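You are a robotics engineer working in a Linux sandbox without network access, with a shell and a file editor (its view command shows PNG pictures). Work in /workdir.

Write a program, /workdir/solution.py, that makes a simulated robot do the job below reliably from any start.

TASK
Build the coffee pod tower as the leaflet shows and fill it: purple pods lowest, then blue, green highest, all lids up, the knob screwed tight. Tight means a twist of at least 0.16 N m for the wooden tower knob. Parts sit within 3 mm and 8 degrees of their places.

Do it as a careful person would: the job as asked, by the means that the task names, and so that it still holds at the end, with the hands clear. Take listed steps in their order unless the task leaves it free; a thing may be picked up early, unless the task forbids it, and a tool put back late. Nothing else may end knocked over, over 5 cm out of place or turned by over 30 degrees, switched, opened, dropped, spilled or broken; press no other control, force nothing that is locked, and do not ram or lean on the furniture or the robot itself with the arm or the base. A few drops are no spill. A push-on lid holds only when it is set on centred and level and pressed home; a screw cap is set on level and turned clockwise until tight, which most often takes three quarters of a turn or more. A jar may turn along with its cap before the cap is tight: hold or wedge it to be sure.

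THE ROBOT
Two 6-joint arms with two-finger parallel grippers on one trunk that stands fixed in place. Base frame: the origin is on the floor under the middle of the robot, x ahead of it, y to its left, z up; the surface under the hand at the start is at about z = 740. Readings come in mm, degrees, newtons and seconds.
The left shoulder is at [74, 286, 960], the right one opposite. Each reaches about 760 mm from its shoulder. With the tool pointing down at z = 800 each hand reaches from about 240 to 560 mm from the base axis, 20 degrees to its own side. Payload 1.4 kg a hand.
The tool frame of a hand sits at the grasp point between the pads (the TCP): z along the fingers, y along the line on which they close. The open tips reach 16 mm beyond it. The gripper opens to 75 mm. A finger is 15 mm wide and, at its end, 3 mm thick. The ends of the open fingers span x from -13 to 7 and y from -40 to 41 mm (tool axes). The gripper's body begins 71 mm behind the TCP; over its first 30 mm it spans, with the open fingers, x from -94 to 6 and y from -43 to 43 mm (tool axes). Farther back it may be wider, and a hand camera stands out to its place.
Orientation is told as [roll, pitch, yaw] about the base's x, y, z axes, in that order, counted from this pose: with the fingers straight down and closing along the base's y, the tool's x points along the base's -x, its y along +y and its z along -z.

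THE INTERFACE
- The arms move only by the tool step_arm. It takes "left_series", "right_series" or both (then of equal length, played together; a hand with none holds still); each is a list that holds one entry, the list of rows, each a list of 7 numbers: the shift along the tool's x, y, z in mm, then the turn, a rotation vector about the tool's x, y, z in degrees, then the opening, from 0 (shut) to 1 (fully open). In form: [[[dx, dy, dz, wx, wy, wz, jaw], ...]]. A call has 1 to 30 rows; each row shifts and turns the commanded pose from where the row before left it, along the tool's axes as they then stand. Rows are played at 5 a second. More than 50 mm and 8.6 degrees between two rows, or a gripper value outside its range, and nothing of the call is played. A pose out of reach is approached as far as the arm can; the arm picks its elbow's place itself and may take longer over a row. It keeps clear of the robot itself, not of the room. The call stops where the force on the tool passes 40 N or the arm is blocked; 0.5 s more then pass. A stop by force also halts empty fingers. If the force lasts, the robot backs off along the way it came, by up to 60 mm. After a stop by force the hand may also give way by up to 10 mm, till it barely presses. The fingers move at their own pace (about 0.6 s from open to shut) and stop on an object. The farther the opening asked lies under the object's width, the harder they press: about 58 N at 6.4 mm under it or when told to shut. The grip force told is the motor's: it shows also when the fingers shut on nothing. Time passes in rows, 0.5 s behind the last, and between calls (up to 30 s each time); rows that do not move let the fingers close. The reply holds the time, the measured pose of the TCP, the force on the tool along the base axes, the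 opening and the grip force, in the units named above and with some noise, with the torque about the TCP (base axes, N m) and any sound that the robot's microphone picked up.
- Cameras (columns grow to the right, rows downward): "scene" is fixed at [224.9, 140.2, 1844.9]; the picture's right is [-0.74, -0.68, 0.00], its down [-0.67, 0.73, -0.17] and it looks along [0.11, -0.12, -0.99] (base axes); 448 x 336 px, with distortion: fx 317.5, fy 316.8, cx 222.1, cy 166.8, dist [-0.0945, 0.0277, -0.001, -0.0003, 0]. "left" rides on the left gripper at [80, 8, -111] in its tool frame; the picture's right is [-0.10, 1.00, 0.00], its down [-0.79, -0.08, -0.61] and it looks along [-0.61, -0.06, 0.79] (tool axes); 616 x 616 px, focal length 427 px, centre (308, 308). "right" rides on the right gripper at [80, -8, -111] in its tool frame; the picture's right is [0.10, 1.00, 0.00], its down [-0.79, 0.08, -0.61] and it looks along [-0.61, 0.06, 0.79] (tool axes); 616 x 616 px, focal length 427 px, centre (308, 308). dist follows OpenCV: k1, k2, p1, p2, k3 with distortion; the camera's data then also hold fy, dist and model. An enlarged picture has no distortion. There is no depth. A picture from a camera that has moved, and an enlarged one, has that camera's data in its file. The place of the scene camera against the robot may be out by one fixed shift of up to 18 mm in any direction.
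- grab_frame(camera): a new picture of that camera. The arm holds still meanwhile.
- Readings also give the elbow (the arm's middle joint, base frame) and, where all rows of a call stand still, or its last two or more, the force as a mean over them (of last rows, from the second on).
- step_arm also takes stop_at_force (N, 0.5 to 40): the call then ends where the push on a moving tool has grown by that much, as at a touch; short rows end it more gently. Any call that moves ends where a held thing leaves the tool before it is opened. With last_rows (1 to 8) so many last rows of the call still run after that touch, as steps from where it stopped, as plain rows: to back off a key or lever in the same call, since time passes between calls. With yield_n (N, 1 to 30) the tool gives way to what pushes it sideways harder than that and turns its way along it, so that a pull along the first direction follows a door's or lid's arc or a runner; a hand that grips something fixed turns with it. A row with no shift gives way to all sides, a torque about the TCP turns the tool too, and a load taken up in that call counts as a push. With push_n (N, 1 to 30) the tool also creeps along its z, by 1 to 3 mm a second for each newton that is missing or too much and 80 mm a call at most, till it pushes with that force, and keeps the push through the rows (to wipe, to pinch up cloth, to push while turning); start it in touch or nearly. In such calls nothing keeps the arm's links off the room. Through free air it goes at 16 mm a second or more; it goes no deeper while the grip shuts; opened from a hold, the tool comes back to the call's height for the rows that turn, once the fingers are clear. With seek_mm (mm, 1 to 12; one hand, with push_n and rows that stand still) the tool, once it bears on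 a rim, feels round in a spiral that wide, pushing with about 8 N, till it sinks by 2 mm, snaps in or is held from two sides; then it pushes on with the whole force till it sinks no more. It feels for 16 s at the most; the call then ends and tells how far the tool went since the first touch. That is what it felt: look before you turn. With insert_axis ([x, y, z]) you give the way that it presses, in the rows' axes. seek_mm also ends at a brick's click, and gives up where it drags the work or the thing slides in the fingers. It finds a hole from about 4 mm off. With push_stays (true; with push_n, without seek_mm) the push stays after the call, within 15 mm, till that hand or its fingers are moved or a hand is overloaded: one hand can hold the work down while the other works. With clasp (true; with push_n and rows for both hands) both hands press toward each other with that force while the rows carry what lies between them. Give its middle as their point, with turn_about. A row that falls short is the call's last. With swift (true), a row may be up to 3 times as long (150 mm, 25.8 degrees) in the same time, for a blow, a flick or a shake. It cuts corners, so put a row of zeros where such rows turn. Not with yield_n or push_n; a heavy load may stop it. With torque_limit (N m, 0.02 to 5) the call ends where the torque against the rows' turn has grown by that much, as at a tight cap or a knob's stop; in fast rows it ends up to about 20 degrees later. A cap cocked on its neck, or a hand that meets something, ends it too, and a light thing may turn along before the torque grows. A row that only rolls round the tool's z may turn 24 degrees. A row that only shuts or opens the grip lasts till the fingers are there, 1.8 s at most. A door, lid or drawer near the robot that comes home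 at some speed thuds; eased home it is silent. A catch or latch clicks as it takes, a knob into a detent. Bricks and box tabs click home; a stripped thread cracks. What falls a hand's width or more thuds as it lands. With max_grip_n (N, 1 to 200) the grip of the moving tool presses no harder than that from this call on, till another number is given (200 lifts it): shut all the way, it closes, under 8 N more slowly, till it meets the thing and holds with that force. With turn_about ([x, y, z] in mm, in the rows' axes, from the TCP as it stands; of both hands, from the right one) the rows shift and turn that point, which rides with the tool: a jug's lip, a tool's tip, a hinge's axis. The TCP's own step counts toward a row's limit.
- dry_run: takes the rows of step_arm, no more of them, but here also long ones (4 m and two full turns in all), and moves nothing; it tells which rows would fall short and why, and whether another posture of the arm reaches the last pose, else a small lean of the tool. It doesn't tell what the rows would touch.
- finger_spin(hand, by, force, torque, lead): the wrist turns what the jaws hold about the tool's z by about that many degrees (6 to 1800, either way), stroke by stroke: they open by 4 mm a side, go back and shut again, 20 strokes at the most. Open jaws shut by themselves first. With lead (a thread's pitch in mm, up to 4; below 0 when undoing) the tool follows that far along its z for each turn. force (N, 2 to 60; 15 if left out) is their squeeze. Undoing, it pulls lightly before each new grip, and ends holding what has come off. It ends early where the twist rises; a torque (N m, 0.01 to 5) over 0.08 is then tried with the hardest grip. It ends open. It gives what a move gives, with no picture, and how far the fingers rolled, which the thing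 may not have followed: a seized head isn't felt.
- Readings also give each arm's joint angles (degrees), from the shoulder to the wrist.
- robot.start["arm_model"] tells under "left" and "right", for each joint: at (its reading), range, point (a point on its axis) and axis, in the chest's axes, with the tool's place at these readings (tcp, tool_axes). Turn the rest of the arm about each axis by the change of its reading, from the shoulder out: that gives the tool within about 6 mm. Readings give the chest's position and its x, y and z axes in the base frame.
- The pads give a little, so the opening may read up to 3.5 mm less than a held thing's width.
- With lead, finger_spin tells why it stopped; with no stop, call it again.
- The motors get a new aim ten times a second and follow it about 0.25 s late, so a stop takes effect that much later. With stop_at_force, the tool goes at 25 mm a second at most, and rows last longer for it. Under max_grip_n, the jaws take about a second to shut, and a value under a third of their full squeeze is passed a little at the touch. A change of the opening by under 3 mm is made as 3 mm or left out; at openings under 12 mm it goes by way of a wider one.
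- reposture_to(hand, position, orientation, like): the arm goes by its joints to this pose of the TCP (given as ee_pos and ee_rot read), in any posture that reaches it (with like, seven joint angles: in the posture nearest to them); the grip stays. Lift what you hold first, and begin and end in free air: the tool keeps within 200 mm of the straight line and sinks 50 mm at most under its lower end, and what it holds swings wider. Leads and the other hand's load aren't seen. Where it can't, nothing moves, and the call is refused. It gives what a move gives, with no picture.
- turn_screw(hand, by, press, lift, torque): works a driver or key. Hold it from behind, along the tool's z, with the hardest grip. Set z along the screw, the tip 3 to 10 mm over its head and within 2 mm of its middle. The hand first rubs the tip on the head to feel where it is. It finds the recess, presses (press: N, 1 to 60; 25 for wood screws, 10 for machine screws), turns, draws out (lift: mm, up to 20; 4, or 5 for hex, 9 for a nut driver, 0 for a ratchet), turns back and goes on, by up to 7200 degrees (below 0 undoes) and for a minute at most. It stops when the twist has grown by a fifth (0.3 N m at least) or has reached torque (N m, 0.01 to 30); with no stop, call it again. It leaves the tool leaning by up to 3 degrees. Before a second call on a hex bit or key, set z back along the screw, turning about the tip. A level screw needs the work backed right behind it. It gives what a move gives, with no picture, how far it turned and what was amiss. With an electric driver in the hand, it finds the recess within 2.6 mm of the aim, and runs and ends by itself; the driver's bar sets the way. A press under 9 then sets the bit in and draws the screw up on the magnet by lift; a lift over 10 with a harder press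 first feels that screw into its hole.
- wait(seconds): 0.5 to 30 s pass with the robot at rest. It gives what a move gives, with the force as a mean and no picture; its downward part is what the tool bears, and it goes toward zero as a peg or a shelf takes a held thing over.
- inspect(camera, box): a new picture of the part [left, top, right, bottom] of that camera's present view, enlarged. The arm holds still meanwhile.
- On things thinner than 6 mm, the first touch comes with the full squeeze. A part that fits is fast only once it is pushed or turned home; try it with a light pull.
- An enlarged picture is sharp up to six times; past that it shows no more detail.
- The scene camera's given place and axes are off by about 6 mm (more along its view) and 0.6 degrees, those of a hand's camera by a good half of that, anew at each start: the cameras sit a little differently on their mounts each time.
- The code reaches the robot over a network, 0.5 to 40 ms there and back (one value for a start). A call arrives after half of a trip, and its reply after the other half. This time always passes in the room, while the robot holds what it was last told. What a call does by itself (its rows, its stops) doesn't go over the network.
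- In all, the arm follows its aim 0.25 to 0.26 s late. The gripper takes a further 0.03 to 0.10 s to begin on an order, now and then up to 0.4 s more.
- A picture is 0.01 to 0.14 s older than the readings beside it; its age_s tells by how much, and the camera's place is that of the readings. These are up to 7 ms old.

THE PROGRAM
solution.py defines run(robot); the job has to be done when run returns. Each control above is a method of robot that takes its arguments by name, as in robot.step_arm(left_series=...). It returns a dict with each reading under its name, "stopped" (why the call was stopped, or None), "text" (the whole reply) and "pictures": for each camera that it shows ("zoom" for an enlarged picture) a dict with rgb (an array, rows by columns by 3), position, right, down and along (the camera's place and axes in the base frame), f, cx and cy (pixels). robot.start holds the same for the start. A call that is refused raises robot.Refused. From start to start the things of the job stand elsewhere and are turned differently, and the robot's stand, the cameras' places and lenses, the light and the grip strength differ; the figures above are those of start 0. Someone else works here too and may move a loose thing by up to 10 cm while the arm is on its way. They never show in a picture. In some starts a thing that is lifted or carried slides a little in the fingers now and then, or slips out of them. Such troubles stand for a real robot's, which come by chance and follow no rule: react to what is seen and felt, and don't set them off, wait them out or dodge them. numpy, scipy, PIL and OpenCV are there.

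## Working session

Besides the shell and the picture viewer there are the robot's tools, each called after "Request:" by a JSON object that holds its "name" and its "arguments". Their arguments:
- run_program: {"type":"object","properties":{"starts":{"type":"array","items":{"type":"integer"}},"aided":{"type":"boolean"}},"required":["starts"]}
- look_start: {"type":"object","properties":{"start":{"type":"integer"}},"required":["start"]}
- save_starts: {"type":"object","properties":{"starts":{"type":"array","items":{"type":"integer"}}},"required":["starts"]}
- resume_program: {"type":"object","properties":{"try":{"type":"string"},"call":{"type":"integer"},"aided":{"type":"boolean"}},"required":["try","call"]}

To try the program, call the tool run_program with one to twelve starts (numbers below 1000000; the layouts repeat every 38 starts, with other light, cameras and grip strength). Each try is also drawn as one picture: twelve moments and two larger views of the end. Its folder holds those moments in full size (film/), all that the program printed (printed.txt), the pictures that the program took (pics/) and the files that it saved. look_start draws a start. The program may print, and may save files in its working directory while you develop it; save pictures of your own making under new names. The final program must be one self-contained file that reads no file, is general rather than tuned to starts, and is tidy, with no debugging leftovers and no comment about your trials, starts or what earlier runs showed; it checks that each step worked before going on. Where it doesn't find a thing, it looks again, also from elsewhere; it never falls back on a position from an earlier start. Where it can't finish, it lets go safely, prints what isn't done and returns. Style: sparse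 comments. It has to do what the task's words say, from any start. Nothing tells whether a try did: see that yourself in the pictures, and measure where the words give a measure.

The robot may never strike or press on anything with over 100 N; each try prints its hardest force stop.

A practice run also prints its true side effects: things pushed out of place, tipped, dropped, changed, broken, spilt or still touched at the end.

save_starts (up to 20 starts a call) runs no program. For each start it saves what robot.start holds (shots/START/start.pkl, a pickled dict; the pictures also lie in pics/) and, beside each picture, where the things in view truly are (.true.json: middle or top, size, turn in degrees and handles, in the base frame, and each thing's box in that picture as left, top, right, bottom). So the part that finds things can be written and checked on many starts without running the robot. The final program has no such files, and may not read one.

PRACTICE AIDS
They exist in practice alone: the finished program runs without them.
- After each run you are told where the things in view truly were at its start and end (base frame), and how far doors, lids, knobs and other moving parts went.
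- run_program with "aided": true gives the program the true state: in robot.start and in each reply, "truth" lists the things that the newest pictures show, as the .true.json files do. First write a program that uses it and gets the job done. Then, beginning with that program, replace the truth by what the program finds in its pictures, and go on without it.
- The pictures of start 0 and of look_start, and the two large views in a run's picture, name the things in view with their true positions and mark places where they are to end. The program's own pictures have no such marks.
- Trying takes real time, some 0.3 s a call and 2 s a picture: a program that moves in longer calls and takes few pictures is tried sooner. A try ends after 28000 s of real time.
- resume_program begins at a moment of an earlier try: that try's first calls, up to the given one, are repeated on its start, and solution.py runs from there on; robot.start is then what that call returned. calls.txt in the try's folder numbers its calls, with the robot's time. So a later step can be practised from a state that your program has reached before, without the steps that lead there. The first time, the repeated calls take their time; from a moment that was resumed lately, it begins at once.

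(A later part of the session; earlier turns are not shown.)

View /workdir/view/m.png

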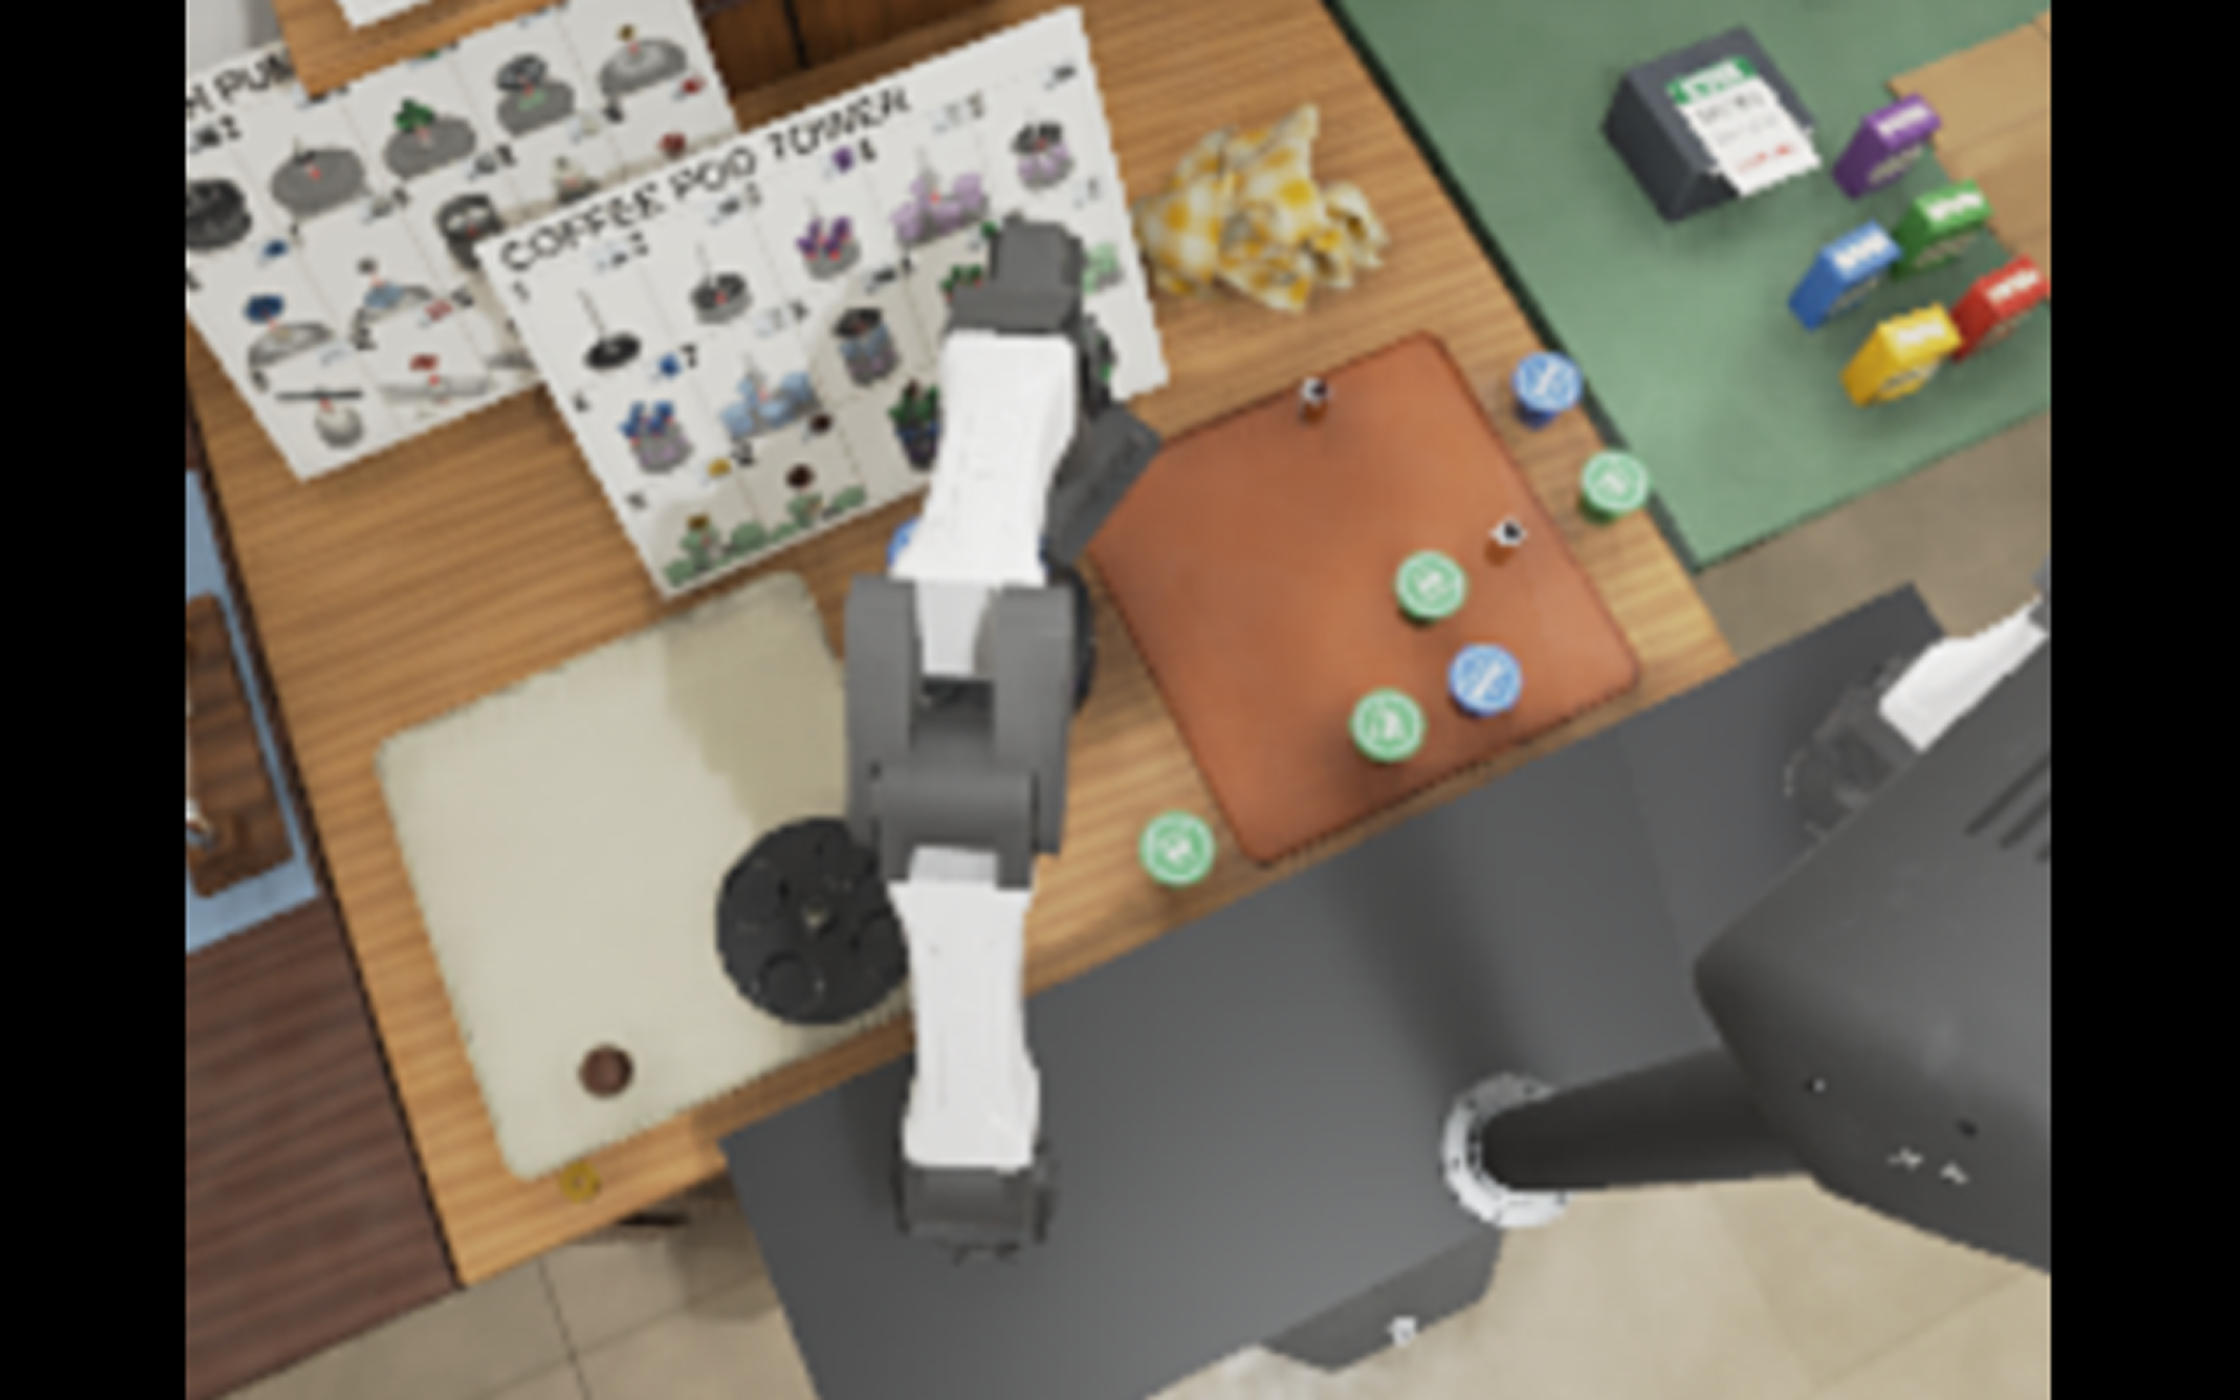

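```bash
cd /workdir && wc -l src/*.py && cat src/c_plan.py
```

```text
    99 src/a_kin.py
   175 src/b_arm.py
   261 src/c_plan.py
     1 src/cal.py
   413 src/d_see.py
   115 src/dbg.py
    37 src/dev.py
    24 src/e1.py
    24 src/e10.py
    25 src/e11.py
    11 src/e12.py
    24 src/e2.py
    51 src/e3.py
    51 src/e3b.py
    24 src/e4.py
    14 src/e5.py
    37 src/e6.py
    33 src/e7.py
    34 src/e8.py
    45 src/e9.py
   221 src/e_map.py
   898 src/f_job.py
     4 src/state.py
  2621 total


TABLE = 740.
PLATE, MAST = (168., 872.), (0., 0., 30., 2000.)
# Outlines as (radius, height) from the bottom up.
SHAPE = {
    'pod': [(18, 0), (20.3, 22), (25.5, 45)],
    'sleeve': [(10, 0), (10, 20), (10, 40)],
    'washer': [(13, 0), (13, 8)],
    'knob': [(9, 0), (9, 5), (16.8, 13), (17.2, 23.5), (13.7, 30)],
    'tier': [(74, 0), (74, 13), (11.2, 22)],
    'foot': [(74, 0), (74, 10), (13, 16), (6, 17), (7, 200), (3, 222)],
}


class Thing:
    def __init__(self, kind, p, R=np.eye(3), colour=None):
        self.kind, self.p, self.R, self.colour = kind, np.array(p, float), R, colour
        self.height = SHAPE[kind][-1][1]
        self.radius = max(r for r, _ in SHAPE[kind])

    def __str__(self):
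        return f'{self.colour} {self.kind}' if self.colour else self.kind

    def moved(self, p, R=None):
        return Thing(self.kind, p, self.R if R is None else R, self.colour)

    def seen_from(self, p, R):
        return self.moved(R.T @ (self.p - p), R.T @ self.R)

    def set_in(self, p, R):
        return self.moved(p + R @ self.p, R @ self.R)

    def take_pose(self, other):
        self.p, self.R = other.p, other.R

    def same(self, other):
        return self.kind == other.kind and norm(self.middle() - other.middle()) < max(.7 * self.radius, 14)

    def lean(self):
        return deg(np.arccos(np.clip(self.R[2, 2], -1, 1)))

    def fallen(self):
        return self.lean() > 12 and self.kind not in ('tier', 'foot')

    def point(self, h):
        return self.p + h * self.R[:, 2]

    def middle(self):
        return self.point(self.height / 2)

    def flipped(self):
        return self.moved(self.point(self.height), self.R * [1, -1, -1])

    def laid(self, p, R):
        """The thing turned like this, with its middle over p and its lowest point level with p."""
        thing = self.moved(0 * UP, R)
        return thing.moved(p - at(thing.middle(), thing.skin()[:, 2].min()))

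    def skin(self):
        rings = [r * heading(np.linspace(0, 360, int(r / 2) + 6, endpoint=False)) + h * UP for r, h in SHAPE[self.kind]]
        return self.p + np.concatenate(rings) @ self.R.T

    def solids(self):
        """Upright cylinders (x, y, radius, top) that hold the thing."""
        if self.lean() < 12:
            return [(*self.p[:2], r, self.p[2] + h) for r, h in SHAPE[self.kind][1:]]
        middle, skin = self.middle(), self.skin()
        return [(*middle[:2], apart(skin, middle).max(), skin[:, 2].max())]


def block(*spans, step=9.):
    """Points over the faces of a box."""
    sides = [np.linspace(a, b, int((b - a) / step) + 2) for a, b in spans]
    points = np.stack(np.meshgrid(*sides, indexing='ij'), -1)
    outer = np.ones(points.shape[:3], bool)
    outer[1:-1, 1:-1, 1:-1] = False
    return points[outer]


def hand_points(opening, side):
    """Points of the fingers and of the rest of the hand, in the tool's axes."""
    fingers = []
    for z in np.linspace(16, -60, 10):
        back = np.interp(z, [-52, -38, 16], [-95, -60, -5])
        thick = np.interp(z, [-50, 16], [27, 3])
        for x in np.linspace(back, 7, int((7 - back) / 9) + 2):
            fingers += [(x, s * (opening / 2 + y), z) for s in (-1, 1) for y in (0, thick)]
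    wide = max(46, opening / 2 + 28)
    body = [block((-95, 8), (-wide, wide), (-86, -64), step=11), block((-95, -16), (-28, 28), (-150, -100), step=22),
            block((8, 70), (4 * side - 8, 4 * side + 8), (-126, -118), step=11),
            block((69, 103), (8 * side - 15, 8 * side + 15), (-138, -104), step=11)]
    return np.array(fingers), np.concatenate(body)


def gap(points, solids, radius=0.):
    """Least distance from each set of points to the cylinders."""
    points = points.astype(np.float32)
    least = np.full(points.shape[:-2], 60.)
    low, high = points.reshape(-1, 3).min(0) - 60 - radius, points.reshape(-1, 3).max(0) + 60 + radius
    for x, y, r, top in np.float32(solids):
        if top > low[2] and low[0] - r < x < high[0] + r and low[1] - r < y < high[1] + r:
            out, over = np.hypot(points[..., 0] - x, points[..., 1] - y) - r, points[..., 2] - top
            d = np.where((out > 0) & (over > 0), np.hypot(out, over), np.maximum(out, over))
            least = np.minimum(least, d.min(-1) - radius)
    return least


def over_plate(points):
    """Least distance from each set of points to the plate that carries the arms."""
    ahead, over = points[..., 0] - PLATE[0], points[..., 2] - PLATE[1]
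    return np.where((ahead > 0) & (over > 0), np.hypot(ahead, over), np.maximum(ahead, over)).min(-1)


def pose(stance):
    """A stance is the TCP's x, y, z with the tool's yaw and tilt."""
    return stance[..., :3], aim(stance[..., 3], stance[..., 4])


def stances(p, point, yaw, tilt):
    """Stances that bring this point of the tool to p."""
    yaw, tilt = np.broadcast_arrays(np.array(yaw, float), np.array(tilt, float))
    tcp = p - (aim(yaw, tilt) @ np.array(point, float)[..., None])[..., 0]
    return np.concatenate([tcp, yaw[..., None], tilt[..., None]], -1)


def lifted(stance, dz):
    return stance + np.array([0, 0, dz, 0, 0])


class Planner(Arm):
    rear = np.inf

    def __init__(self, robot, name):
        super().__init__(robot, name)
        self.shunned = []

    def stance(self):
        p, R = self.tool(self.goal)
        yaw = bearing(R[:, 1]) - 90
        return np.array([*p, wrap(yaw), deg(np.arctan2(-R[:, 2] @ heading(yaw), -R[2, 2]))])

    def polar(self, s):
        a = bearing(s[..., :3] - self.base)
        return np.stack([a, apart(s, self.base), s[..., 2], wrap(s[..., 3] - a), s[..., 4]], -1)

    def unpolar(self, c):
        c = np.asarray(c, float)
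        xy = self.base[:2] + c[..., 1:2] * heading(c[..., 0])[..., :2]
        return np.concatenate([xy, np.stack([c[..., 2], c[..., 0] + c[..., 3], c[..., 4]], -1)], -1)

    def reach(self, stances):
        with np.errstate(invalid='ignore'):
            return slack(self.solve(*pose(stances)))

    def room(self, stances, solids, opening, moving=False):
        """Clearance of the arm at each stance; on the move also of the load, and from low things that may have been moved."""
        p, R = pose(stances)
        fingers, body = hand_points(opening, self.side)
        if moving and self.load:
            fingers = np.concatenate([fingers, self.load.skin()])
        hand = np.concatenate([fingers, body])
        points = p[..., None, :] + hand @ np.swapaxes(R, -1, -2)
        _, _, joints, W = forward(self.base, np.nan_to_num(inverse(self.base, p, R)))
        elbow, knuckle, wrist = (joints[..., k, :] for k in (1, 2, 3))
        links = [wrist + W @ [x, 0, 10] for x in (0, 30, 58)] + [knuckle + t * (elbow - knuckle) for t in np.arange(0, .9, .12)]
        ground = points[..., moving | (hand[:, 2] < -30), 2].min(-1) - TABLE - (38 if moving else 14)
        leaflet = (self.rear + .6 * (points[..., 2] - TABLE) - points[..., 0]).min(-1)
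        links, solids = np.stack(links, -2), [*solids, MAST]
        column = (*self.base[:2], 80, self.base[2] + 30)
        return np.min([gap(points, solids + [column]), gap(links, solids, 42.), over_plate(points), over_plate(links) - 42, ground, leaflet], 0)

    def rate(self, options, solids, opening, rise, extra=0., least=3.):
        """Cost and index of the best of these stances from which the hand can go straight up by rise."""
        cost = np.full(len(options), np.inf)
        reach = np.minimum(self.reach(options), self.reach(lifted(options, rise)))
        good = reach > 4
        if good.any():
            room = np.min([self.room(lifted(options[good], dz), solids, opening) for dz in np.linspace(0, rise, 3)], 0)
            cost[good] = np.where(room > least, 20 / np.clip(room, least, 20), np.inf) + 15 / np.minimum(reach[good], 25)
            _, radius, _, twist, tilt = self.polar(options).T
            cost += extra + np.square((radius - 360) / 150) + np.square(twist / 80) + np.abs(tilt + 10) / 60
            for stance, penalty in self.shunned:
                cost[(apart(options, stance) < 15) & (np.abs(wrap(options[:, 3] - stance[3])) < 25)] += penalty
        return cost.min(), cost.argmin()

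    def viewpoint(self, p, solids, twist=0., tilt=0., distance=190.):
        """A free stance from which the camera sees p, as near as may be to the wishes."""
        twists, tilts, distances = (part.ravel() for part in np.meshgrid(np.arange(-120, 121, 15), np.arange(-40, 21, 10), (170, 200, 240, 290, 350, 420)))
        points = self.lens()[0] + distances[:, None] * [-.34, 0, .94]
        options = stances(p, points, bearing(p - self.base) + twists, tilts)
        order = np.argsort(np.abs(twists - twist) / 30 + np.abs(tilts - tilt) / 10 + np.abs(distances - distance) / 40)
        options = options[order][self.reach(options[order]) > 6]
        for k in range(0, len(options), 25):
            for stance in options[k:k + 25][self.room(options[k:k + 25], solids, self.opening(), True) > 22]:
                return stance
        raise Trouble('no place to look from')

    def length(self, a, b):
        d = a - b
        return norm(np.stack([rad(d[..., 0]) * (a[..., 1] + b[..., 1]) / 2, d[..., 1], d[..., 2], 3 * d[..., 3], 4 * d[..., 4]], -1), axis=-1)

    def between(self, a, b, step):
        return self.unpolar(a + np.linspace(0, 1, int(self.length(a, b) / step) + 2)[:, None] * (b - a))

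    def route(self, start, end, solids):
        """Polar corner points of a short, clear way between two stances."""
        opening = max(self.opening(), 75 * self.jaw)
        ends = np.array([start, end])
        a, b = self.polar(ends)
        room, reach = self.room(ends, solids, opening, True), self.reach(ends)

        def clear(stances):
            away = norm(stances[:, None, :3] - ends[:, :3], axis=-1)
            return ((self.reach(stances) > np.minimum(1.5, (reach - 1 + .03 * away).min(1)))
                    & (self.room(stances, solids, opening, True) > np.minimum(margin, (room - 1.5 + .2 * away).min(1))))

        def free(one, other):
            return all(clear(self.between(one, other, step)).all() for step in (45, 8))

        rungs = [(r, z, keep) for z in (max(a[2], b[2]) + 10, 930, 1000, 1030) for r, keep in ((900, 1), (390, 1), (290, .3))]
        ladder = [[c[0], min(c[1], r), max(c[2], z), c[3] * keep, c[4] * keep] for c in (a, b) for r, z, keep in rungs]
        rng = np.random.default_rng(0)
        t = rng.choice([0, 0, .25, .5, .75, 1, 1], (200, 1))
        vias = a + t * (b - a) + rng.uniform([-20, -200, -30, -40, -25], [20, 50, 220, 40, 10], (200, 5)) * rng.uniform(.2, 1, (200, 1))
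        for margin, count, rounds in ((16, 0, 300), (16, 100, 900), (9, 200, 1500)):
            if free(a, b):
                return [a, b]
            nodes = np.unique(np.concatenate([ladder, vias[:count]]), axis=0)
            nodes = np.concatenate([[a, b], nodes[clear(self.unpolar(nodes))]])
            cost, checked = self.length(nodes[:, None], nodes[None]) + 50, set()
            for _ in range(rounds):
                total, before = dijkstra(cost, indices=0, return_predecessors=True)
                if np.isinf(total[1]):
                    break
                way = [1]
                while way[0] != 0:
                    way.insert(0, before[way[0]])
                for i, j in sorted(zip(way, way[1:]), key=min):
                    if (i, j) not in checked and not free(nodes[i], nodes[j]):
                        cost[i, j] = cost[j, i] = np.inf
                        break
                    checked.add((i, j))
                else:
                    return nodes[way]
        self.shunned.append((end, np.inf))
        raise Trouble('there is no clear way')

    def travel(self, stance, solids, step=32.):
        if self.adrift:
            self.anchor()
        way = self.route(self.stance(), stance, solids)
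        path = []
        for a, b in zip(way, way[1:]):
            q = self.solve(*pose(self.between(a, b, step)[1:]))
            path += [*q, q[-1]]
        path = [np.clip(q, LOW + .01, HIGH - .01) for q in path if slack(q) > -20]
        self.lag = np.zeros(6)
        self.shunned.append((stance, 3))
        self.play(path)
        self.shunned.pop()
```

```bash
cd /workdir && cat src/f_job.py | head -520
```

```text
# How a part is held: the height on it, the tool's point there, opening, force, the part's width and the tool's tilts.
Grasp = namedtuple('Grasp', 'height point opening force width tilts')
GRASP = {
    'pod': Grasp(43, (-2, 0, 0), 64, 12, 49.6, (0, -10, -20, -30, -40)),
    'sleeve': Grasp(33, (0, 0, 5), 36, 15, 19.1, (-20, -30, -40)),
    'washer': Grasp(2.5, (1.5, 0, 13), 44, 15, 24.8, (0, -10, -20)),
    'knob': Grasp(21, (1, 0, 4), 54, 30, 33.8, (0, -10, -20, -30)),
    'tier': Grasp(3, (7, 0, 16), 56, 200, 44.2, (-40,)),
}
# A part that is only shifted on the table may be taken with more tilts.
TILTS = (20, 10, 0, -10, -20, -30, -40, -46, -52)
# A fallen part is taken across its axis with a tilt that leaves room to swing it up.
SWINGS = (30, 25, 15, 0, -15, -30, -40, -45)
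ACROSS = {
    'pod': [Grasp(43, (1, 0, 8), 64, 12, 49.6, SWINGS)],
    'sleeve': [Grasp(height, (2, 0, 10), 36, 15, 19.1, SWINGS) for height in (9, 31)],
    'washer': [Grasp(4, (1.5, 0, 13), 44, 15, 24.8, SWINGS)],
    'knob': [Grasp(18, (1, 0, 8), 54, 30, 33.8, SWINGS)],
}
LID_DOWN = Grasp(25, (1, 0, 8), 64, 8, 39.5, SWINGS)
Plan = namedtuple('Plan', 'cost arm thing grasp stance')
YAWS = np.arange(-180, 180, 10.)
HOVER, SITE, TIGHT, PATIENCE = 50., 410., .33, 45
# Bearing, radius, twist and tilt of the first pictures, all taken from above the post.
SURVEY = [(-25, 280, 0, 0), (-52, 290, -12, 0), (-48, 400, 25, -18), (-15, 400, -25, -18), (-25, 220, 35, 5),
          (5, 280, 0, 0), (15, 400, 20, -18), (35, 300, -40, 0), (15, 220, 10, 5), (58, 250, 0, 2)]
# Outward and sideways shifts by which a part feels for its hole.
FEEL = [(0, 0), (-2.5, 0), (2.5, 0), (0, 2.2), (0, -2.2), (-4.5, 0)]
# Outward shifts, sideways shifts and twists that ease a part over the post's taper, and tips that free it where it jams.
NUDGES = [(-1.7, 0, 0), (1.7, 0, 0), (0, 0, 4), (0, 0, -4), (0, 1.4, 0), (0, -1.4, 0)]
TIPS = [(0, 0, 0), (2, 0, 0), (0, 2, 0), (-2, 0, 0), (0, -2, 0)]
# How a load may have sunk, tipped and turned in the fingers.
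SLIPS = [(0, 0, 0), (0, 0, 2.5), (0, 0, -2.5), (4, 0, 0), (0, 6, 0), (0, -6, 0), (8, 0, 0), (0, 13, 0), (0, -13, 0), (4, 8, 0), (4, -8, 0), (13, 0, 0)]
# How far a seated part may seem to be aside, too high and tipped.
SEATED = {'pod': (4, 4, 7), 'sleeve': (8, 8, 7), 'washer': (7, 6, 7), 'knob': (7, 13, 10), 'tier': (0, 0, 0)}
# How far a fit may shift and turn a part that has been put in.
PLACED = {'pod': (3, 3, 2, 3, 3, .01), 'sleeve': (2, 2, 2, .5, .5, .01), 'washer': (2, 2, 2, .5, .5, .01),
          'knob': (2, 2, 5, 3, 3, .01), 'tier': (4, 4, 2, .3, .3, 3)}
ANGLES = [(-105, 0), (-60, 0), (-45, -30), (0, -40), (45, -30), (0, 20), (60, 0), (105, 0)]


def grips(thing):
    """Grasps with sets of stances from which the thing can be taken; within a set it comes to sit alike in the hand."""
    grasp, axis = GRASP[thing.kind], thing.R[:, 2]
    if thing.kind == 'tier':
        rings = seats(thing, grasp.height)
        yaws = bearing(thing.p - rings) + np.arange(-45, 46, 15)[:, None]
        return [(grasp, stances(rings + 2.5 * heading(yaw), grasp.point, yaw, tilt)) for yaw in yaws for tilt in grasp.tilts]
    ways = [(grasp._replace(tilts=TILTS), YAWS)]
    if thing.fallen():
        grasps = [LID_DOWN] if thing.kind == 'pod' and thing.lean() > 135 else ACROSS[thing.kind]
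        sides = bearing(axis) + np.arange(-90, 270, 10).reshape(2, -1)
        ways = [(grasp, yaws[np.abs(heading(yaws + 90) @ axis) < .1]) for grasp in grasps for yaws in sides]
        if abs(axis[2]) < .3:
            by_ends = Grasp(thing.height / 2, (1, 0, 8), thing.height + 18, 10, thing.height - 1, (0, -20))
            ways.append((by_ends, bearing(axis) + np.array([90, -90])))
    return [(grasp, stances(thing.point(grasp.height), grasp.point, yaws, tilt)) for grasp, yaws in ways for tilt in grasp.tilts]


def regrip(thing, stance):
    """The stance that matches the planned one, now that the thing's place is known better."""
    options = np.concatenate([options for _, options in grips(thing)])
    misses = norm(options[:, :3] - stance[:3], axis=1) + np.abs(wrap(options[:, 3:] - stance[3:])) @ [.5, 10]
    if misses.min() > 10:
        raise Trouble(f'the {thing} has been moved')
    return options[misses.argmin()]


def landings(load, target):
    """Stances that bring the load to the target."""
    tilt = deg(np.arctan2(load.R[0, 2], -load.R[2, 2]))
    if load.kind == 'tier':
        return stances(target.p, load.p, bearing(target.R[:, 0]) - bearing(aim(0, tilt) @ load.R[:, 0]) + np.arange(0, 360, 90), tilt)
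    return stances(target.p, load.p, YAWS, tilt)


def crossing(lines):
    """The shift of the post that several views bear out together, leaning toward the last one."""
    across, scores = map(np.array, zip(*lines))
    shifts = np.mgrid[-12:12.1:.5, -12:12.1:.5].reshape(2, -1).T
    near = scores * (np.abs((shifts @ across.T[:2])[..., None] - ASIDE) < 1.2)
    near = near[np.argmax(np.log(near.max(2) + .1).sum(1) - norm(shifts, axis=1) / 30)]
    if near.max(1).min() < 1.5 or np.median(near.max(1) / scores.max(1)) < .9:
        raise Trouble('the post is not where it was')
    offsets = ASIDE[near.argmax(1)]
    shift = np.linalg.solve(across.T @ across + .005 * np.eye(3), across.T @ offsets)
    return shift + .6 * across[-1] * (offsets[-1] - across[-1] @ shift)


class Job:
    def __init__(self, robot):
        self.robot = robot
        self.arms = self.left, self.right = [Planner(robot, name) for name in ('left', 'right')]
        # A part that has been let go, dropped or missed is unseen till a picture shows it again.
        self.loose, self.tower, self.unseen, self.ghosts = [], [], [], []
        self.ground = self.site = None
        self.out = list(self.arms)
        self.doubt = self.tight = False
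        self.patience, self.misses = PATIENCE, 0
        self.rng = np.random.default_rng(0)

    # What is known

    def foot(self):
        return next((thing for thing in self.tower + self.loose if thing.kind == 'foot'), None)

    def solids(self, but=None):
        solids = [solid for thing in self.tower + self.loose + self.unseen if thing is not but for solid in thing.solids()]
        return solids if self.foot() else solids + [(*AREA.mean(0), 900, TIP - 4)]

    def missing(self):
        return Counter(PARTS) - Counter(str(thing) for thing in self.tower + self.loose + [arm.load for arm in self.arms])

    def due(self):
        """The parts that the tower still lacks, in their order."""
        parts = list(PARTS)
        for thing in self.tower:
            parts.remove(str(thing))
        return parts

    def top(self):
        """The highest tier, or the foot, with what stands on it."""
        return self.tower[max(k for k, thing in enumerate(self.tower) if thing.kind in ('foot', 'tier')):]

    def threaded(self, thing):
        return bool(self.tower) and apart(thing.p, self.tower[0].p) < 12

    def places(self, name):
        """Where the next part of this name belongs."""
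        top, foot, (colour, _, kind) = self.top(), self.tower[0], name.rpartition(' ')
        if colour:
            return [Thing(kind, p, colour=colour) for p in seats(top[0], DISC) if all(apart(p, thing.p) > 20 for thing in top)]
        below = [thing for thing in top if thing.kind != 'pod'][-1]
        return [Thing(kind, at(foot.p, below.p[2] + (16 if below is foot else below.height)), foot.R)]

    def level(self, points):
        """Height of the highest thing under each point."""
        z = self.ground.level(points)
        for x, y, r, top in [solid for thing in self.tower + self.loose for solid in thing.solids()]:
            z = np.maximum(z, top * (r > 12) * (apart(points, [x, y]) < r))
        return z

    def floor(self):
        """Points on which a dropped thing may have come to lie."""
        points = self.ground.points.reshape(-1, 3)
        points = points[(points[:, 0] > self.ground.front - 45) & (points[:, 0] < self.ground.back + 60)]
        points[:, 2] = self.level(points)
        return points

    def hinders(self, p, thing):
        """Whether the thing at p would be in the way of the foot or of the work at the tower."""
        foot = self.foot()
        way = np.linspace(foot.p, foot.p if self.tower else self.site, 15)
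        return apart(p[..., None, :], way).min(-1) < foot.radius + thing.radius + (26 if thing.height > 30 else 6)

    # Moving and looking

    def park(self, arm):
        arm.travel(arm.unpolar([65 * arm.side, 200, 1010, 0, 0]), self.solids())
        self.out.remove(arm)

    def move(self, arm, stance):
        for other in [other for other in self.out if other is not arm]:
            self.park(other)
        self.out = [arm]
        arm.travel(stance, self.solids())

    def look(self, arm, p=None, *wishes):
        """A picture from where the arm is, or of the point p."""
        if p is not None:
            self.move(arm, arm.viewpoint(p, self.solids(), *wishes))
        arm.play([], rest=1)
        held = [arm.load.set_in(*arm.tool())] if arm.load else []
        return View(arm, self.robot.grab_frame(camera=arm.name)['pictures'][arm.name], self.tower + self.loose + held)

    def nearest(self, p):
        return min(self.arms, key=lambda arm: apart(p, arm.base))

    def explore(self):
        survey = Survey(self.arms)
        for arm in self.arms:
            arm.anchor()
        for arm in self.arms:
            for angle, radius, twist, tilt in SURVEY:
                with suppress(Trouble):
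                    self.move(arm, arm.unpolar([angle * arm.side, radius, 1000, twist * arm.side, tilt]))
                    survey.add(self.look(arm))
        survey.calibrate()
        survey.review()
        survey.calibrate()
        self.loose = survey.things()
        self.search(PARTS[:3])
        self.ground = Ground(survey.views, self.loose)
        Planner.rear = self.ground.back + 25
        for arm in self.arms[::-1]:
            things = sorted((thing for thing in self.loose if thing.kind in ('pod', 'tier')), key=lambda thing: abs(apart(thing.p, arm.base) - 340))
            for thing, angles in zip(cycle(things[:2]), ANGLES):
                with suppress(Trouble):
                    view = self.look(arm, thing.point(20), *angles, 210)
                    survey.add(view)
                    self.refresh(view)
        survey.calibrate()
        self.loose = survey.things(self.ground.back + 40)
        with suppress(Trouble):
            self.search(PARTS)
        self.search(PARTS[:1])

    def fresh(self, view, name, but=None, **where):
        """Things of this name in the view that aren't on the map."""
        found = [thing for thing in view.find(name.split()[-1], **where) if str(thing) == name]
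        return [thing for thing in found if not any(thing.same(other) for other in self.tower + self.loose if other is not but)
                and (not self.ground or thing.p[0] < self.ground.back + 40)]

    def refresh(self, view, wanted=None):
        """Follows up the loose things in view that have been moved, and the wanted one to the millimetre."""
        for thing in list(self.loose):
            spread = LEANING if thing.lean() > 4 else CLOSE[thing.kind]
            fitted, seen, share = view.follow(thing, spread)
            if thing is wanted and not share:
                # Glare can hide a thing's colour; its edges then have to match the better.
                fitted, seen, share = view.follow(thing, spread, painted=False)
                share -= .2
            if seen > .3 and share > (.42 if thing.fallen() else .5):
                if thing is wanted:
                    thing.take_pose(fitted)
            elif seen > .5 or thing is wanted:
                view.things.remove(thing)
                found = self.fresh(view, str(thing), thing, near=thing.p, within=130)
                if found:
                    thing.take_pose(min(found, key=lambda other: apart(other.p, thing.p)))
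                    thing.take_pose(view.follow(thing, CLOSE[thing.kind])[0])
                elif thing is wanted:
                    self.lose(thing)
                    raise Trouble(f'the {thing} is not where it was')
                view.things.append(thing)

    def lose(self, thing):
        self.loose.remove(thing)
        self.unseen.append(thing)

    def sweep(self, first=()):
        """Views of these places and then of the whole table; missing parts that stand upright in them are mapped."""
        grid = [np.array([x, y, TABLE]) for k, x in enumerate((330, 530)) for y in np.arange(-400, 700, 175)[::1 - 2 * k]]
        for p in [*first, *(p + [*self.rng.uniform(-50, 50, 2), 0] for p in 2 * grid)]:
            try:
                view = self.look(self.nearest(p), p, self.rng.uniform(-45, 45), 0, 270)
            except Trouble:
                continue
            self.refresh(view)
            for name, count in self.missing().items():
                self.loose += self.fresh(view, name)[:count]
            yield view

    def search(self, names):
        views = self.sweep()
        while lacking := Counter(names) - Counter(map(str, self.loose)):
            if not next(views, None):
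                raise Trouble(f'no {next(iter(lacking))} is to be found')

    def examine(self, guess):
        """The thing as it shows from two sides, if it's there."""
        p, floor = guess.middle(), self.floor()
        views = [self.look(self.nearest(p), p, twist, -20) for twist in (50, -50)]
        found = [view.tumbled(guess, floor[apart(floor, p) < 22]) for view in views]
        if sum(guesses[0][1] for guesses in found if guesses) < .95:
            return None
        best, least = None, .55
        for thing, _ in found[0] + found[1]:
            for start in [thing] + [thing.flipped()] * (thing.kind in ('pod', 'knob')):
                fitted, = views[0].fit([start], TUMBLED, (11, 7, 4, 3, 2), views[1:])
                share = np.mean([view.follow(fitted, (1.5, 1.5, 1.5, .5, .5, .5), [(4, 3, 2)])[2] for view in views])
                if share > least and not any(map(fitted.same, self.tower + self.loose)):
                    best, least = fitted, share
        return best.flipped() if best and best.kind in ('sleeve', 'washer') and best.lean() > 90 else best

    def hunt(self, lost):
        """Looks for a part that may lie anyhow, first round the place where it was lost."""
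        count, guesses, tried = self.missing()[str(lost)], [], list(self.ghosts)
        around = lost.p + np.concatenate([[0 * UP], 60 * heading(np.arange(0, 360, 120)), 170 * heading(np.arange(30, 360, 60))])
        for k, view in enumerate(self.sweep(np.c_[around[:, :2], self.level(around)])):
            if self.missing()[str(lost)] < count:
                return
            guesses = [(guess, score) for guess, score in guesses + view.tumbled(lost, self.floor())
                       if score > .4 and all(apart(guess.middle(), p) > 15 for p in tried)]
            guess, score = max(guesses, key=lambda pair: pair[1], default=(None, 0))
            if score > .55 - .015 * k:
                tried.append(guess.middle())
                with suppress(Trouble):
                    if thing := self.examine(guess):
                        return self.loose.append(thing)
        self.ghosts = []
        self.patience -= PATIENCE / 3
        raise Trouble(f'no {lost} is to be found')

    def align(self, view, but=None):
        """How far the top of the tower seems shifted in this view; nought where it doesn't show well."""
        top = [thing for thing in self.top() if thing is not but]
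        fitted = view.fit(top, (3, 3, 1.5, .05, .05, .3), (7, 4, 2))
        seen, share = np.transpose([view.match(thing) for thing in fitted])
        return (fitted[-1].p - top[-1].p) * (seen.sum() > .3 and seen @ share > .45 * seen.sum())

    # Planning

    def entry(self, target):
        """How far above the target a part first meets what takes it."""
        return TIP - target.p[2] if self.threaded(target) else 9.

    def landing(self, arm, load, targets, least=3.):
        """Cost, stance and target of the best way to set the load down."""
        ways = []
        for target in targets:
            # The post ends in the hand before a sleeve is down; from there the sleeve slides.
            short = max(TIP - 96 - target.p[2], 0) if load.kind == 'sleeve' and self.threaded(target) else 0
            options = lifted(landings(load, target), short)
            cost, k = arm.rate(options, self.solids(), GRASP[load.kind].opening, self.entry(target) - short + 22, 0, least)
            ways.append((cost, lifted(options[k], -short), target))
        return min(ways, key=lambda way: way[0])

    def resting(self, arm, load, opening, spots):
        """Cost and stance with which the load is laid down: upright, nearly so, or else on its side."""
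        best, ways = (np.inf, None), []
        for tilt in range(-55, 41, 5):
            R = aim(0, tilt) @ load.R
            lean = deg(np.arccos(abs(R[2, 2]) if load.kind in ('sleeve', 'washer') else R[2, 2]))
            if lean < 17 or 70 < lean < 115 and load.height > 25:
                ways.append((lean / 4 if lean < 17 else 25 + abs(lean - 85) / 8 + abs(tilt + 10) / 15, tilt, load.laid(0 * UP, R).middle()))
        for extra, tilt, middle in sorted(ways, key=lambda way: way[0]):
            if spots and extra + 5 < best[0]:
                options = np.concatenate([stances(spot.p + middle, load.middle(), YAWS[::2], tilt) for spot in spots])
                cost, k = arm.rate(options, self.solids(), opening, HOVER, extra + np.arange(len(options)) / 100)
                best = min(best, (cost, options[k]), key=lambda way: way[0])
        return best

    def plan(self, thing, targets=None):
        """The best way to bring the thing with one grip to one of the targets, or else to any free spot."""
        best, in_tower = Plan(np.inf, None, thing, None, None), bool(targets) and targets[0].p[2] > TABLE + 12
        for arm in self.arms:
            spots = targets or self.spots(thing, [arm], 110)
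            for grasp, options in grips(thing):
                if in_tower and options[0, 4] not in GRASP[thing.kind].tilts:
                    continue
                p, R = pose(options)
                tips = np.array([p + R @ [x, y * (grasp.opening / 2 + 2), 16] for x in (-5, 7) for y in np.linspace(-1, 1, 9)])
                rim = np.maximum(self.ground.rim(tips), 2 * (tips[..., 2] - TABLE - 9)).min(0)
                snag = np.where(in_tower & (rim < 1), np.inf, np.clip(8 - rim, 0, None) * (.7 if in_tower else 1.5))
                cost, k = arm.rate(options, self.solids(thing), grasp.opening, self.rise(thing), snag)
                if cost < best.cost:
                    load = thing.seen_from(*pose(options[k]))
                    cost += (self.landing(arm, load, targets) if targets else self.resting(arm, load, grasp.opening, spots))[0]
                    if cost < best.cost:
                        best = Plan(cost, arm, thing, grasp, options[k])
        return best

    def rise(self, thing):
        return max(HOVER, self.entry(thing) + 22)

    def spots(self, thing, arms, room=45):
        """Free places for the thing that are handy for these arms, the best first."""
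        points = self.ground.points[::2, ::2].reshape(-1, 3).copy()
        points[:, 2] = self.ground.level(points)
        radius = max(thing.radius, .7 * thing.height)
        free = np.min([apart(points, other.middle()) - other.radius for other in self.loose + self.tower if other is not thing], 0) - radius
        margin = np.minimum(self.ground.room(points) - radius, free - 4)
        cost = np.clip([room - free, 125 + room - apart(points, self.site), 10 - margin], 0, None).T @ [1 / 15, 1 / 25, 1]
        for arm in arms:
            cost += np.square((apart(points, arm.base) - 350) / 120)
        good = (margin > 1) & ~self.hinders(points, thing) & (norm(points - thing.p, axis=1) > 40)
        chosen = []
        while good.any() and len(chosen) < 12:
            p = points[good][cost[good].argmin()]
            chosen.append(Thing(thing.kind, p, turn(2, rad(bearing(thing.R[:, 0]))), thing.colour))
            good &= apart(points, p) > 35
        return chosen

    def relay(self, things, targets=None):
        """A plan and a spot by way of which one of the things can get to the targets."""
        for thing in things:
            for spot in self.spots(thing, self.arms):
                if not targets or self.plan(spot, targets).arm:
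                    plan = self.plan(thing, [spot])
                    if plan.arm:
                        return plan, spot
        raise Trouble('there is no way to move a part that has to go')

    # Handling

    def holds(self, arm):
        if arm.load and arm.opening() < .6 * GRASP[arm.load.kind].width:
            load, arm.load = arm.load.set_in(*arm.tool()), None
            self.unseen.append(load.moved(at(load.middle(), self.level(load.middle())), np.eye(3)))
            self.doubt |= bool(self.tower) and apart(load.p, self.site) < 130 + load.radius
            arm.grip(40)
        return bool(arm.load)

    def keeps(self, arm):
        load = arm.load
        if not self.holds(arm):
            raise Trouble(f'the {load} has slipped out')

    def take(self, plan):
        _, arm, thing, grasp, stance = plan
        awry = thing.fallen() or self.threaded(thing)
        self.refresh(self.look(arm, thing.middle(), .6 * arm.polar(stance)[3], -10, 200), None if awry else thing)
        arm.grip(grasp.opening, 200)
        self.move(arm, lifted(regrip(thing, stance), HOVER))
        arm.trim(1.5, tries=2)
        if not self.threaded(thing):
            self.refresh(self.look(arm), thing)
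        p, R = pose(regrip(thing, stance))
        arm.shunned.append((stance, 2))
        try:
            arm.go(p + HOVER * UP, R)
            if arm.sink(p, R) > (9 if thing.fallen() else 5):
                raise Trouble(f'the fingers met something over the {thing}')
            if abs(arm.grip(0, grasp.force) - grasp.width) > 3:
                raise Trouble(f'the {thing} is not held properly')
        except Trouble:
            self.misses += 1
            if awry:
                self.ghosts += [thing.middle()] * bool(arm.opening() < 3)
                self.lose(thing)
            arm.grip(grasp.opening)
            arm.go(p + HOVER * UP, R)
            raise
        now, axes = arm.tool()
        arm.load = thing.seen_from(now + axes[:, 1] * ((p - now) @ axes[:, 1]), axes)
        self.loose.remove(thing)
        self.misses = 0
        arm.go(p + self.rise(thing) * UP, R, 14)

    def gauge(self, view):
        """How the load sits in the hand, if the picture shows that."""
        arm, best, least = view.arm, None, .42
        p, R = arm.tool(view.q)
        pads = R @ GRASP[arm.load.kind].point
        for drop, tilt, yaw in SLIPS:
            if least < .68 and (arm.load.kind == 'tier' or not yaw):
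                swing = turn(2, rad(yaw)) @ spin(tilt * R[:, 1])
                guess = arm.load.set_in(p + pads - swing @ pads - drop * UP, swing @ R)
                held, _, share = view.follow(guess, (3, 3, 3, 2, 2, 2), [(5, 3, 2), (10, 7, 4, 3, 2)], False)
                if share > least:
                    best, least = held.seen_from(p, R), share + .06
        return best

    def sight(self, arm, hover, target):
        """How far the post stands from its place, as it shows while the hand moves across it."""
        lines, loads = [], []
        for side in (1, -1, 0):
            options = hover + side * np.arange(80, -1, -10)[:, None] * [*heading(hover[3] + 90), 0, 0]
            stance = options[np.argmax(arm.reach(options) > 3)]
            if lines:
                arm.go(*pose(stance))
            else:
                self.move(arm, stance)
            arm.trim(2, True, 2 - len(lines) % 2)
            self.keeps(arm)
            view = self.look(arm)
            load = self.gauge(view)
            loads += [load] * bool(load)
            view.hide((load or arm.load).set_in(*arm.tool()).skin())
            lines.append(view.post(self.tower[0], target.p[2]))
        self.doubt = True
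        if not loads:
            raise Trouble(f'the {arm.load} sits badly in the hand')
        loads = [load for load in loads if norm(load.p - loads[-1].p) < 1.5]
        arm.load = arm.load.moved(np.mean([load.p for load in loads], 0), Rot.from_matrix([load.R for load in loads]).mean().as_matrix())
        return crossing(lines)

    def exact(self, arm, hover, target, in_tower):
        """The tool's pose that brings the load to the target, as both show from above it."""
        if in_tower and target.kind in ('tier', 'sleeve'):
            shift = self.sight(arm, hover, target)
        else:
            self.move(arm, hover)
            arm.trim(1.5, True, 3)
            self.keeps(arm)
            view = self.look(arm)
            arm.load = self.gauge(view) or arm.load
            shift = self.align(view) if in_tower else 0
        R = arm.tool()[1]
        R = spin(deg(np.cross(R @ arm.load.R[:, 2], target.R[:, 2]))) @ R
        if target.kind == 'tier':
            R = turn(2, rad(wrap(bearing(target.R[:, 0]) - bearing(R @ arm.load.R[:, 0]), 90))) @ R
        return target.p + shift - R @ arm.load.p, R

    def enter(self, arm, p, R, depth):
        """Feels round p, where the load meets what takes it, till it goes in; returns where it did."""
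        side = at(R[:, 1], 0)
        for k, (out, across) in enumerate(FEEL):
            q = p + out * np.cross(side, UP) + across * side
            arm.go(q + (12 if k else 22) * UP, R)
            arm.sink(q + 4 * UP, R)
            arm.trim()
            if arm.sink(q - (depth + .5) * UP, R, 4, 4) < depth / 2 + .5:
                return q
            arm.go(at(arm.tool(arm.goal)[0], p[2] + 10), R)
        raise Trouble(f'the {arm.load} did not go in')

    def square(self, arm, p, R, taper):
        """Works the load over the post's taper, keeping each small shift or twist that lets it sink deeper."""
        side = at(R[:, 1], 0)
        moves = cycle(move for move in NUDGES if arm.load.kind == 'tier' or not move[2])
        move, best, least = np.zeros(3), np.zeros(3), np.inf
        for k in range(15):
            out, across, twist = best + move
            axes = turn(2, rad(twist)) @ R
            q = p + out * np.cross(side, UP) + across * side + (R - axes) @ arm.load.p
            if k:
                arm.go(at(q, taper + 13), axes, 8)
            arm.sink(at(q, taper + 4), axes)
            arm.trim(.4)
            left = arm.sink(at(q, taper - 14), axes, 3, 4)
            if left < 3:
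                return
            if left < least - .8:
                best, least = best + move, left
                if k:
                    continue
```

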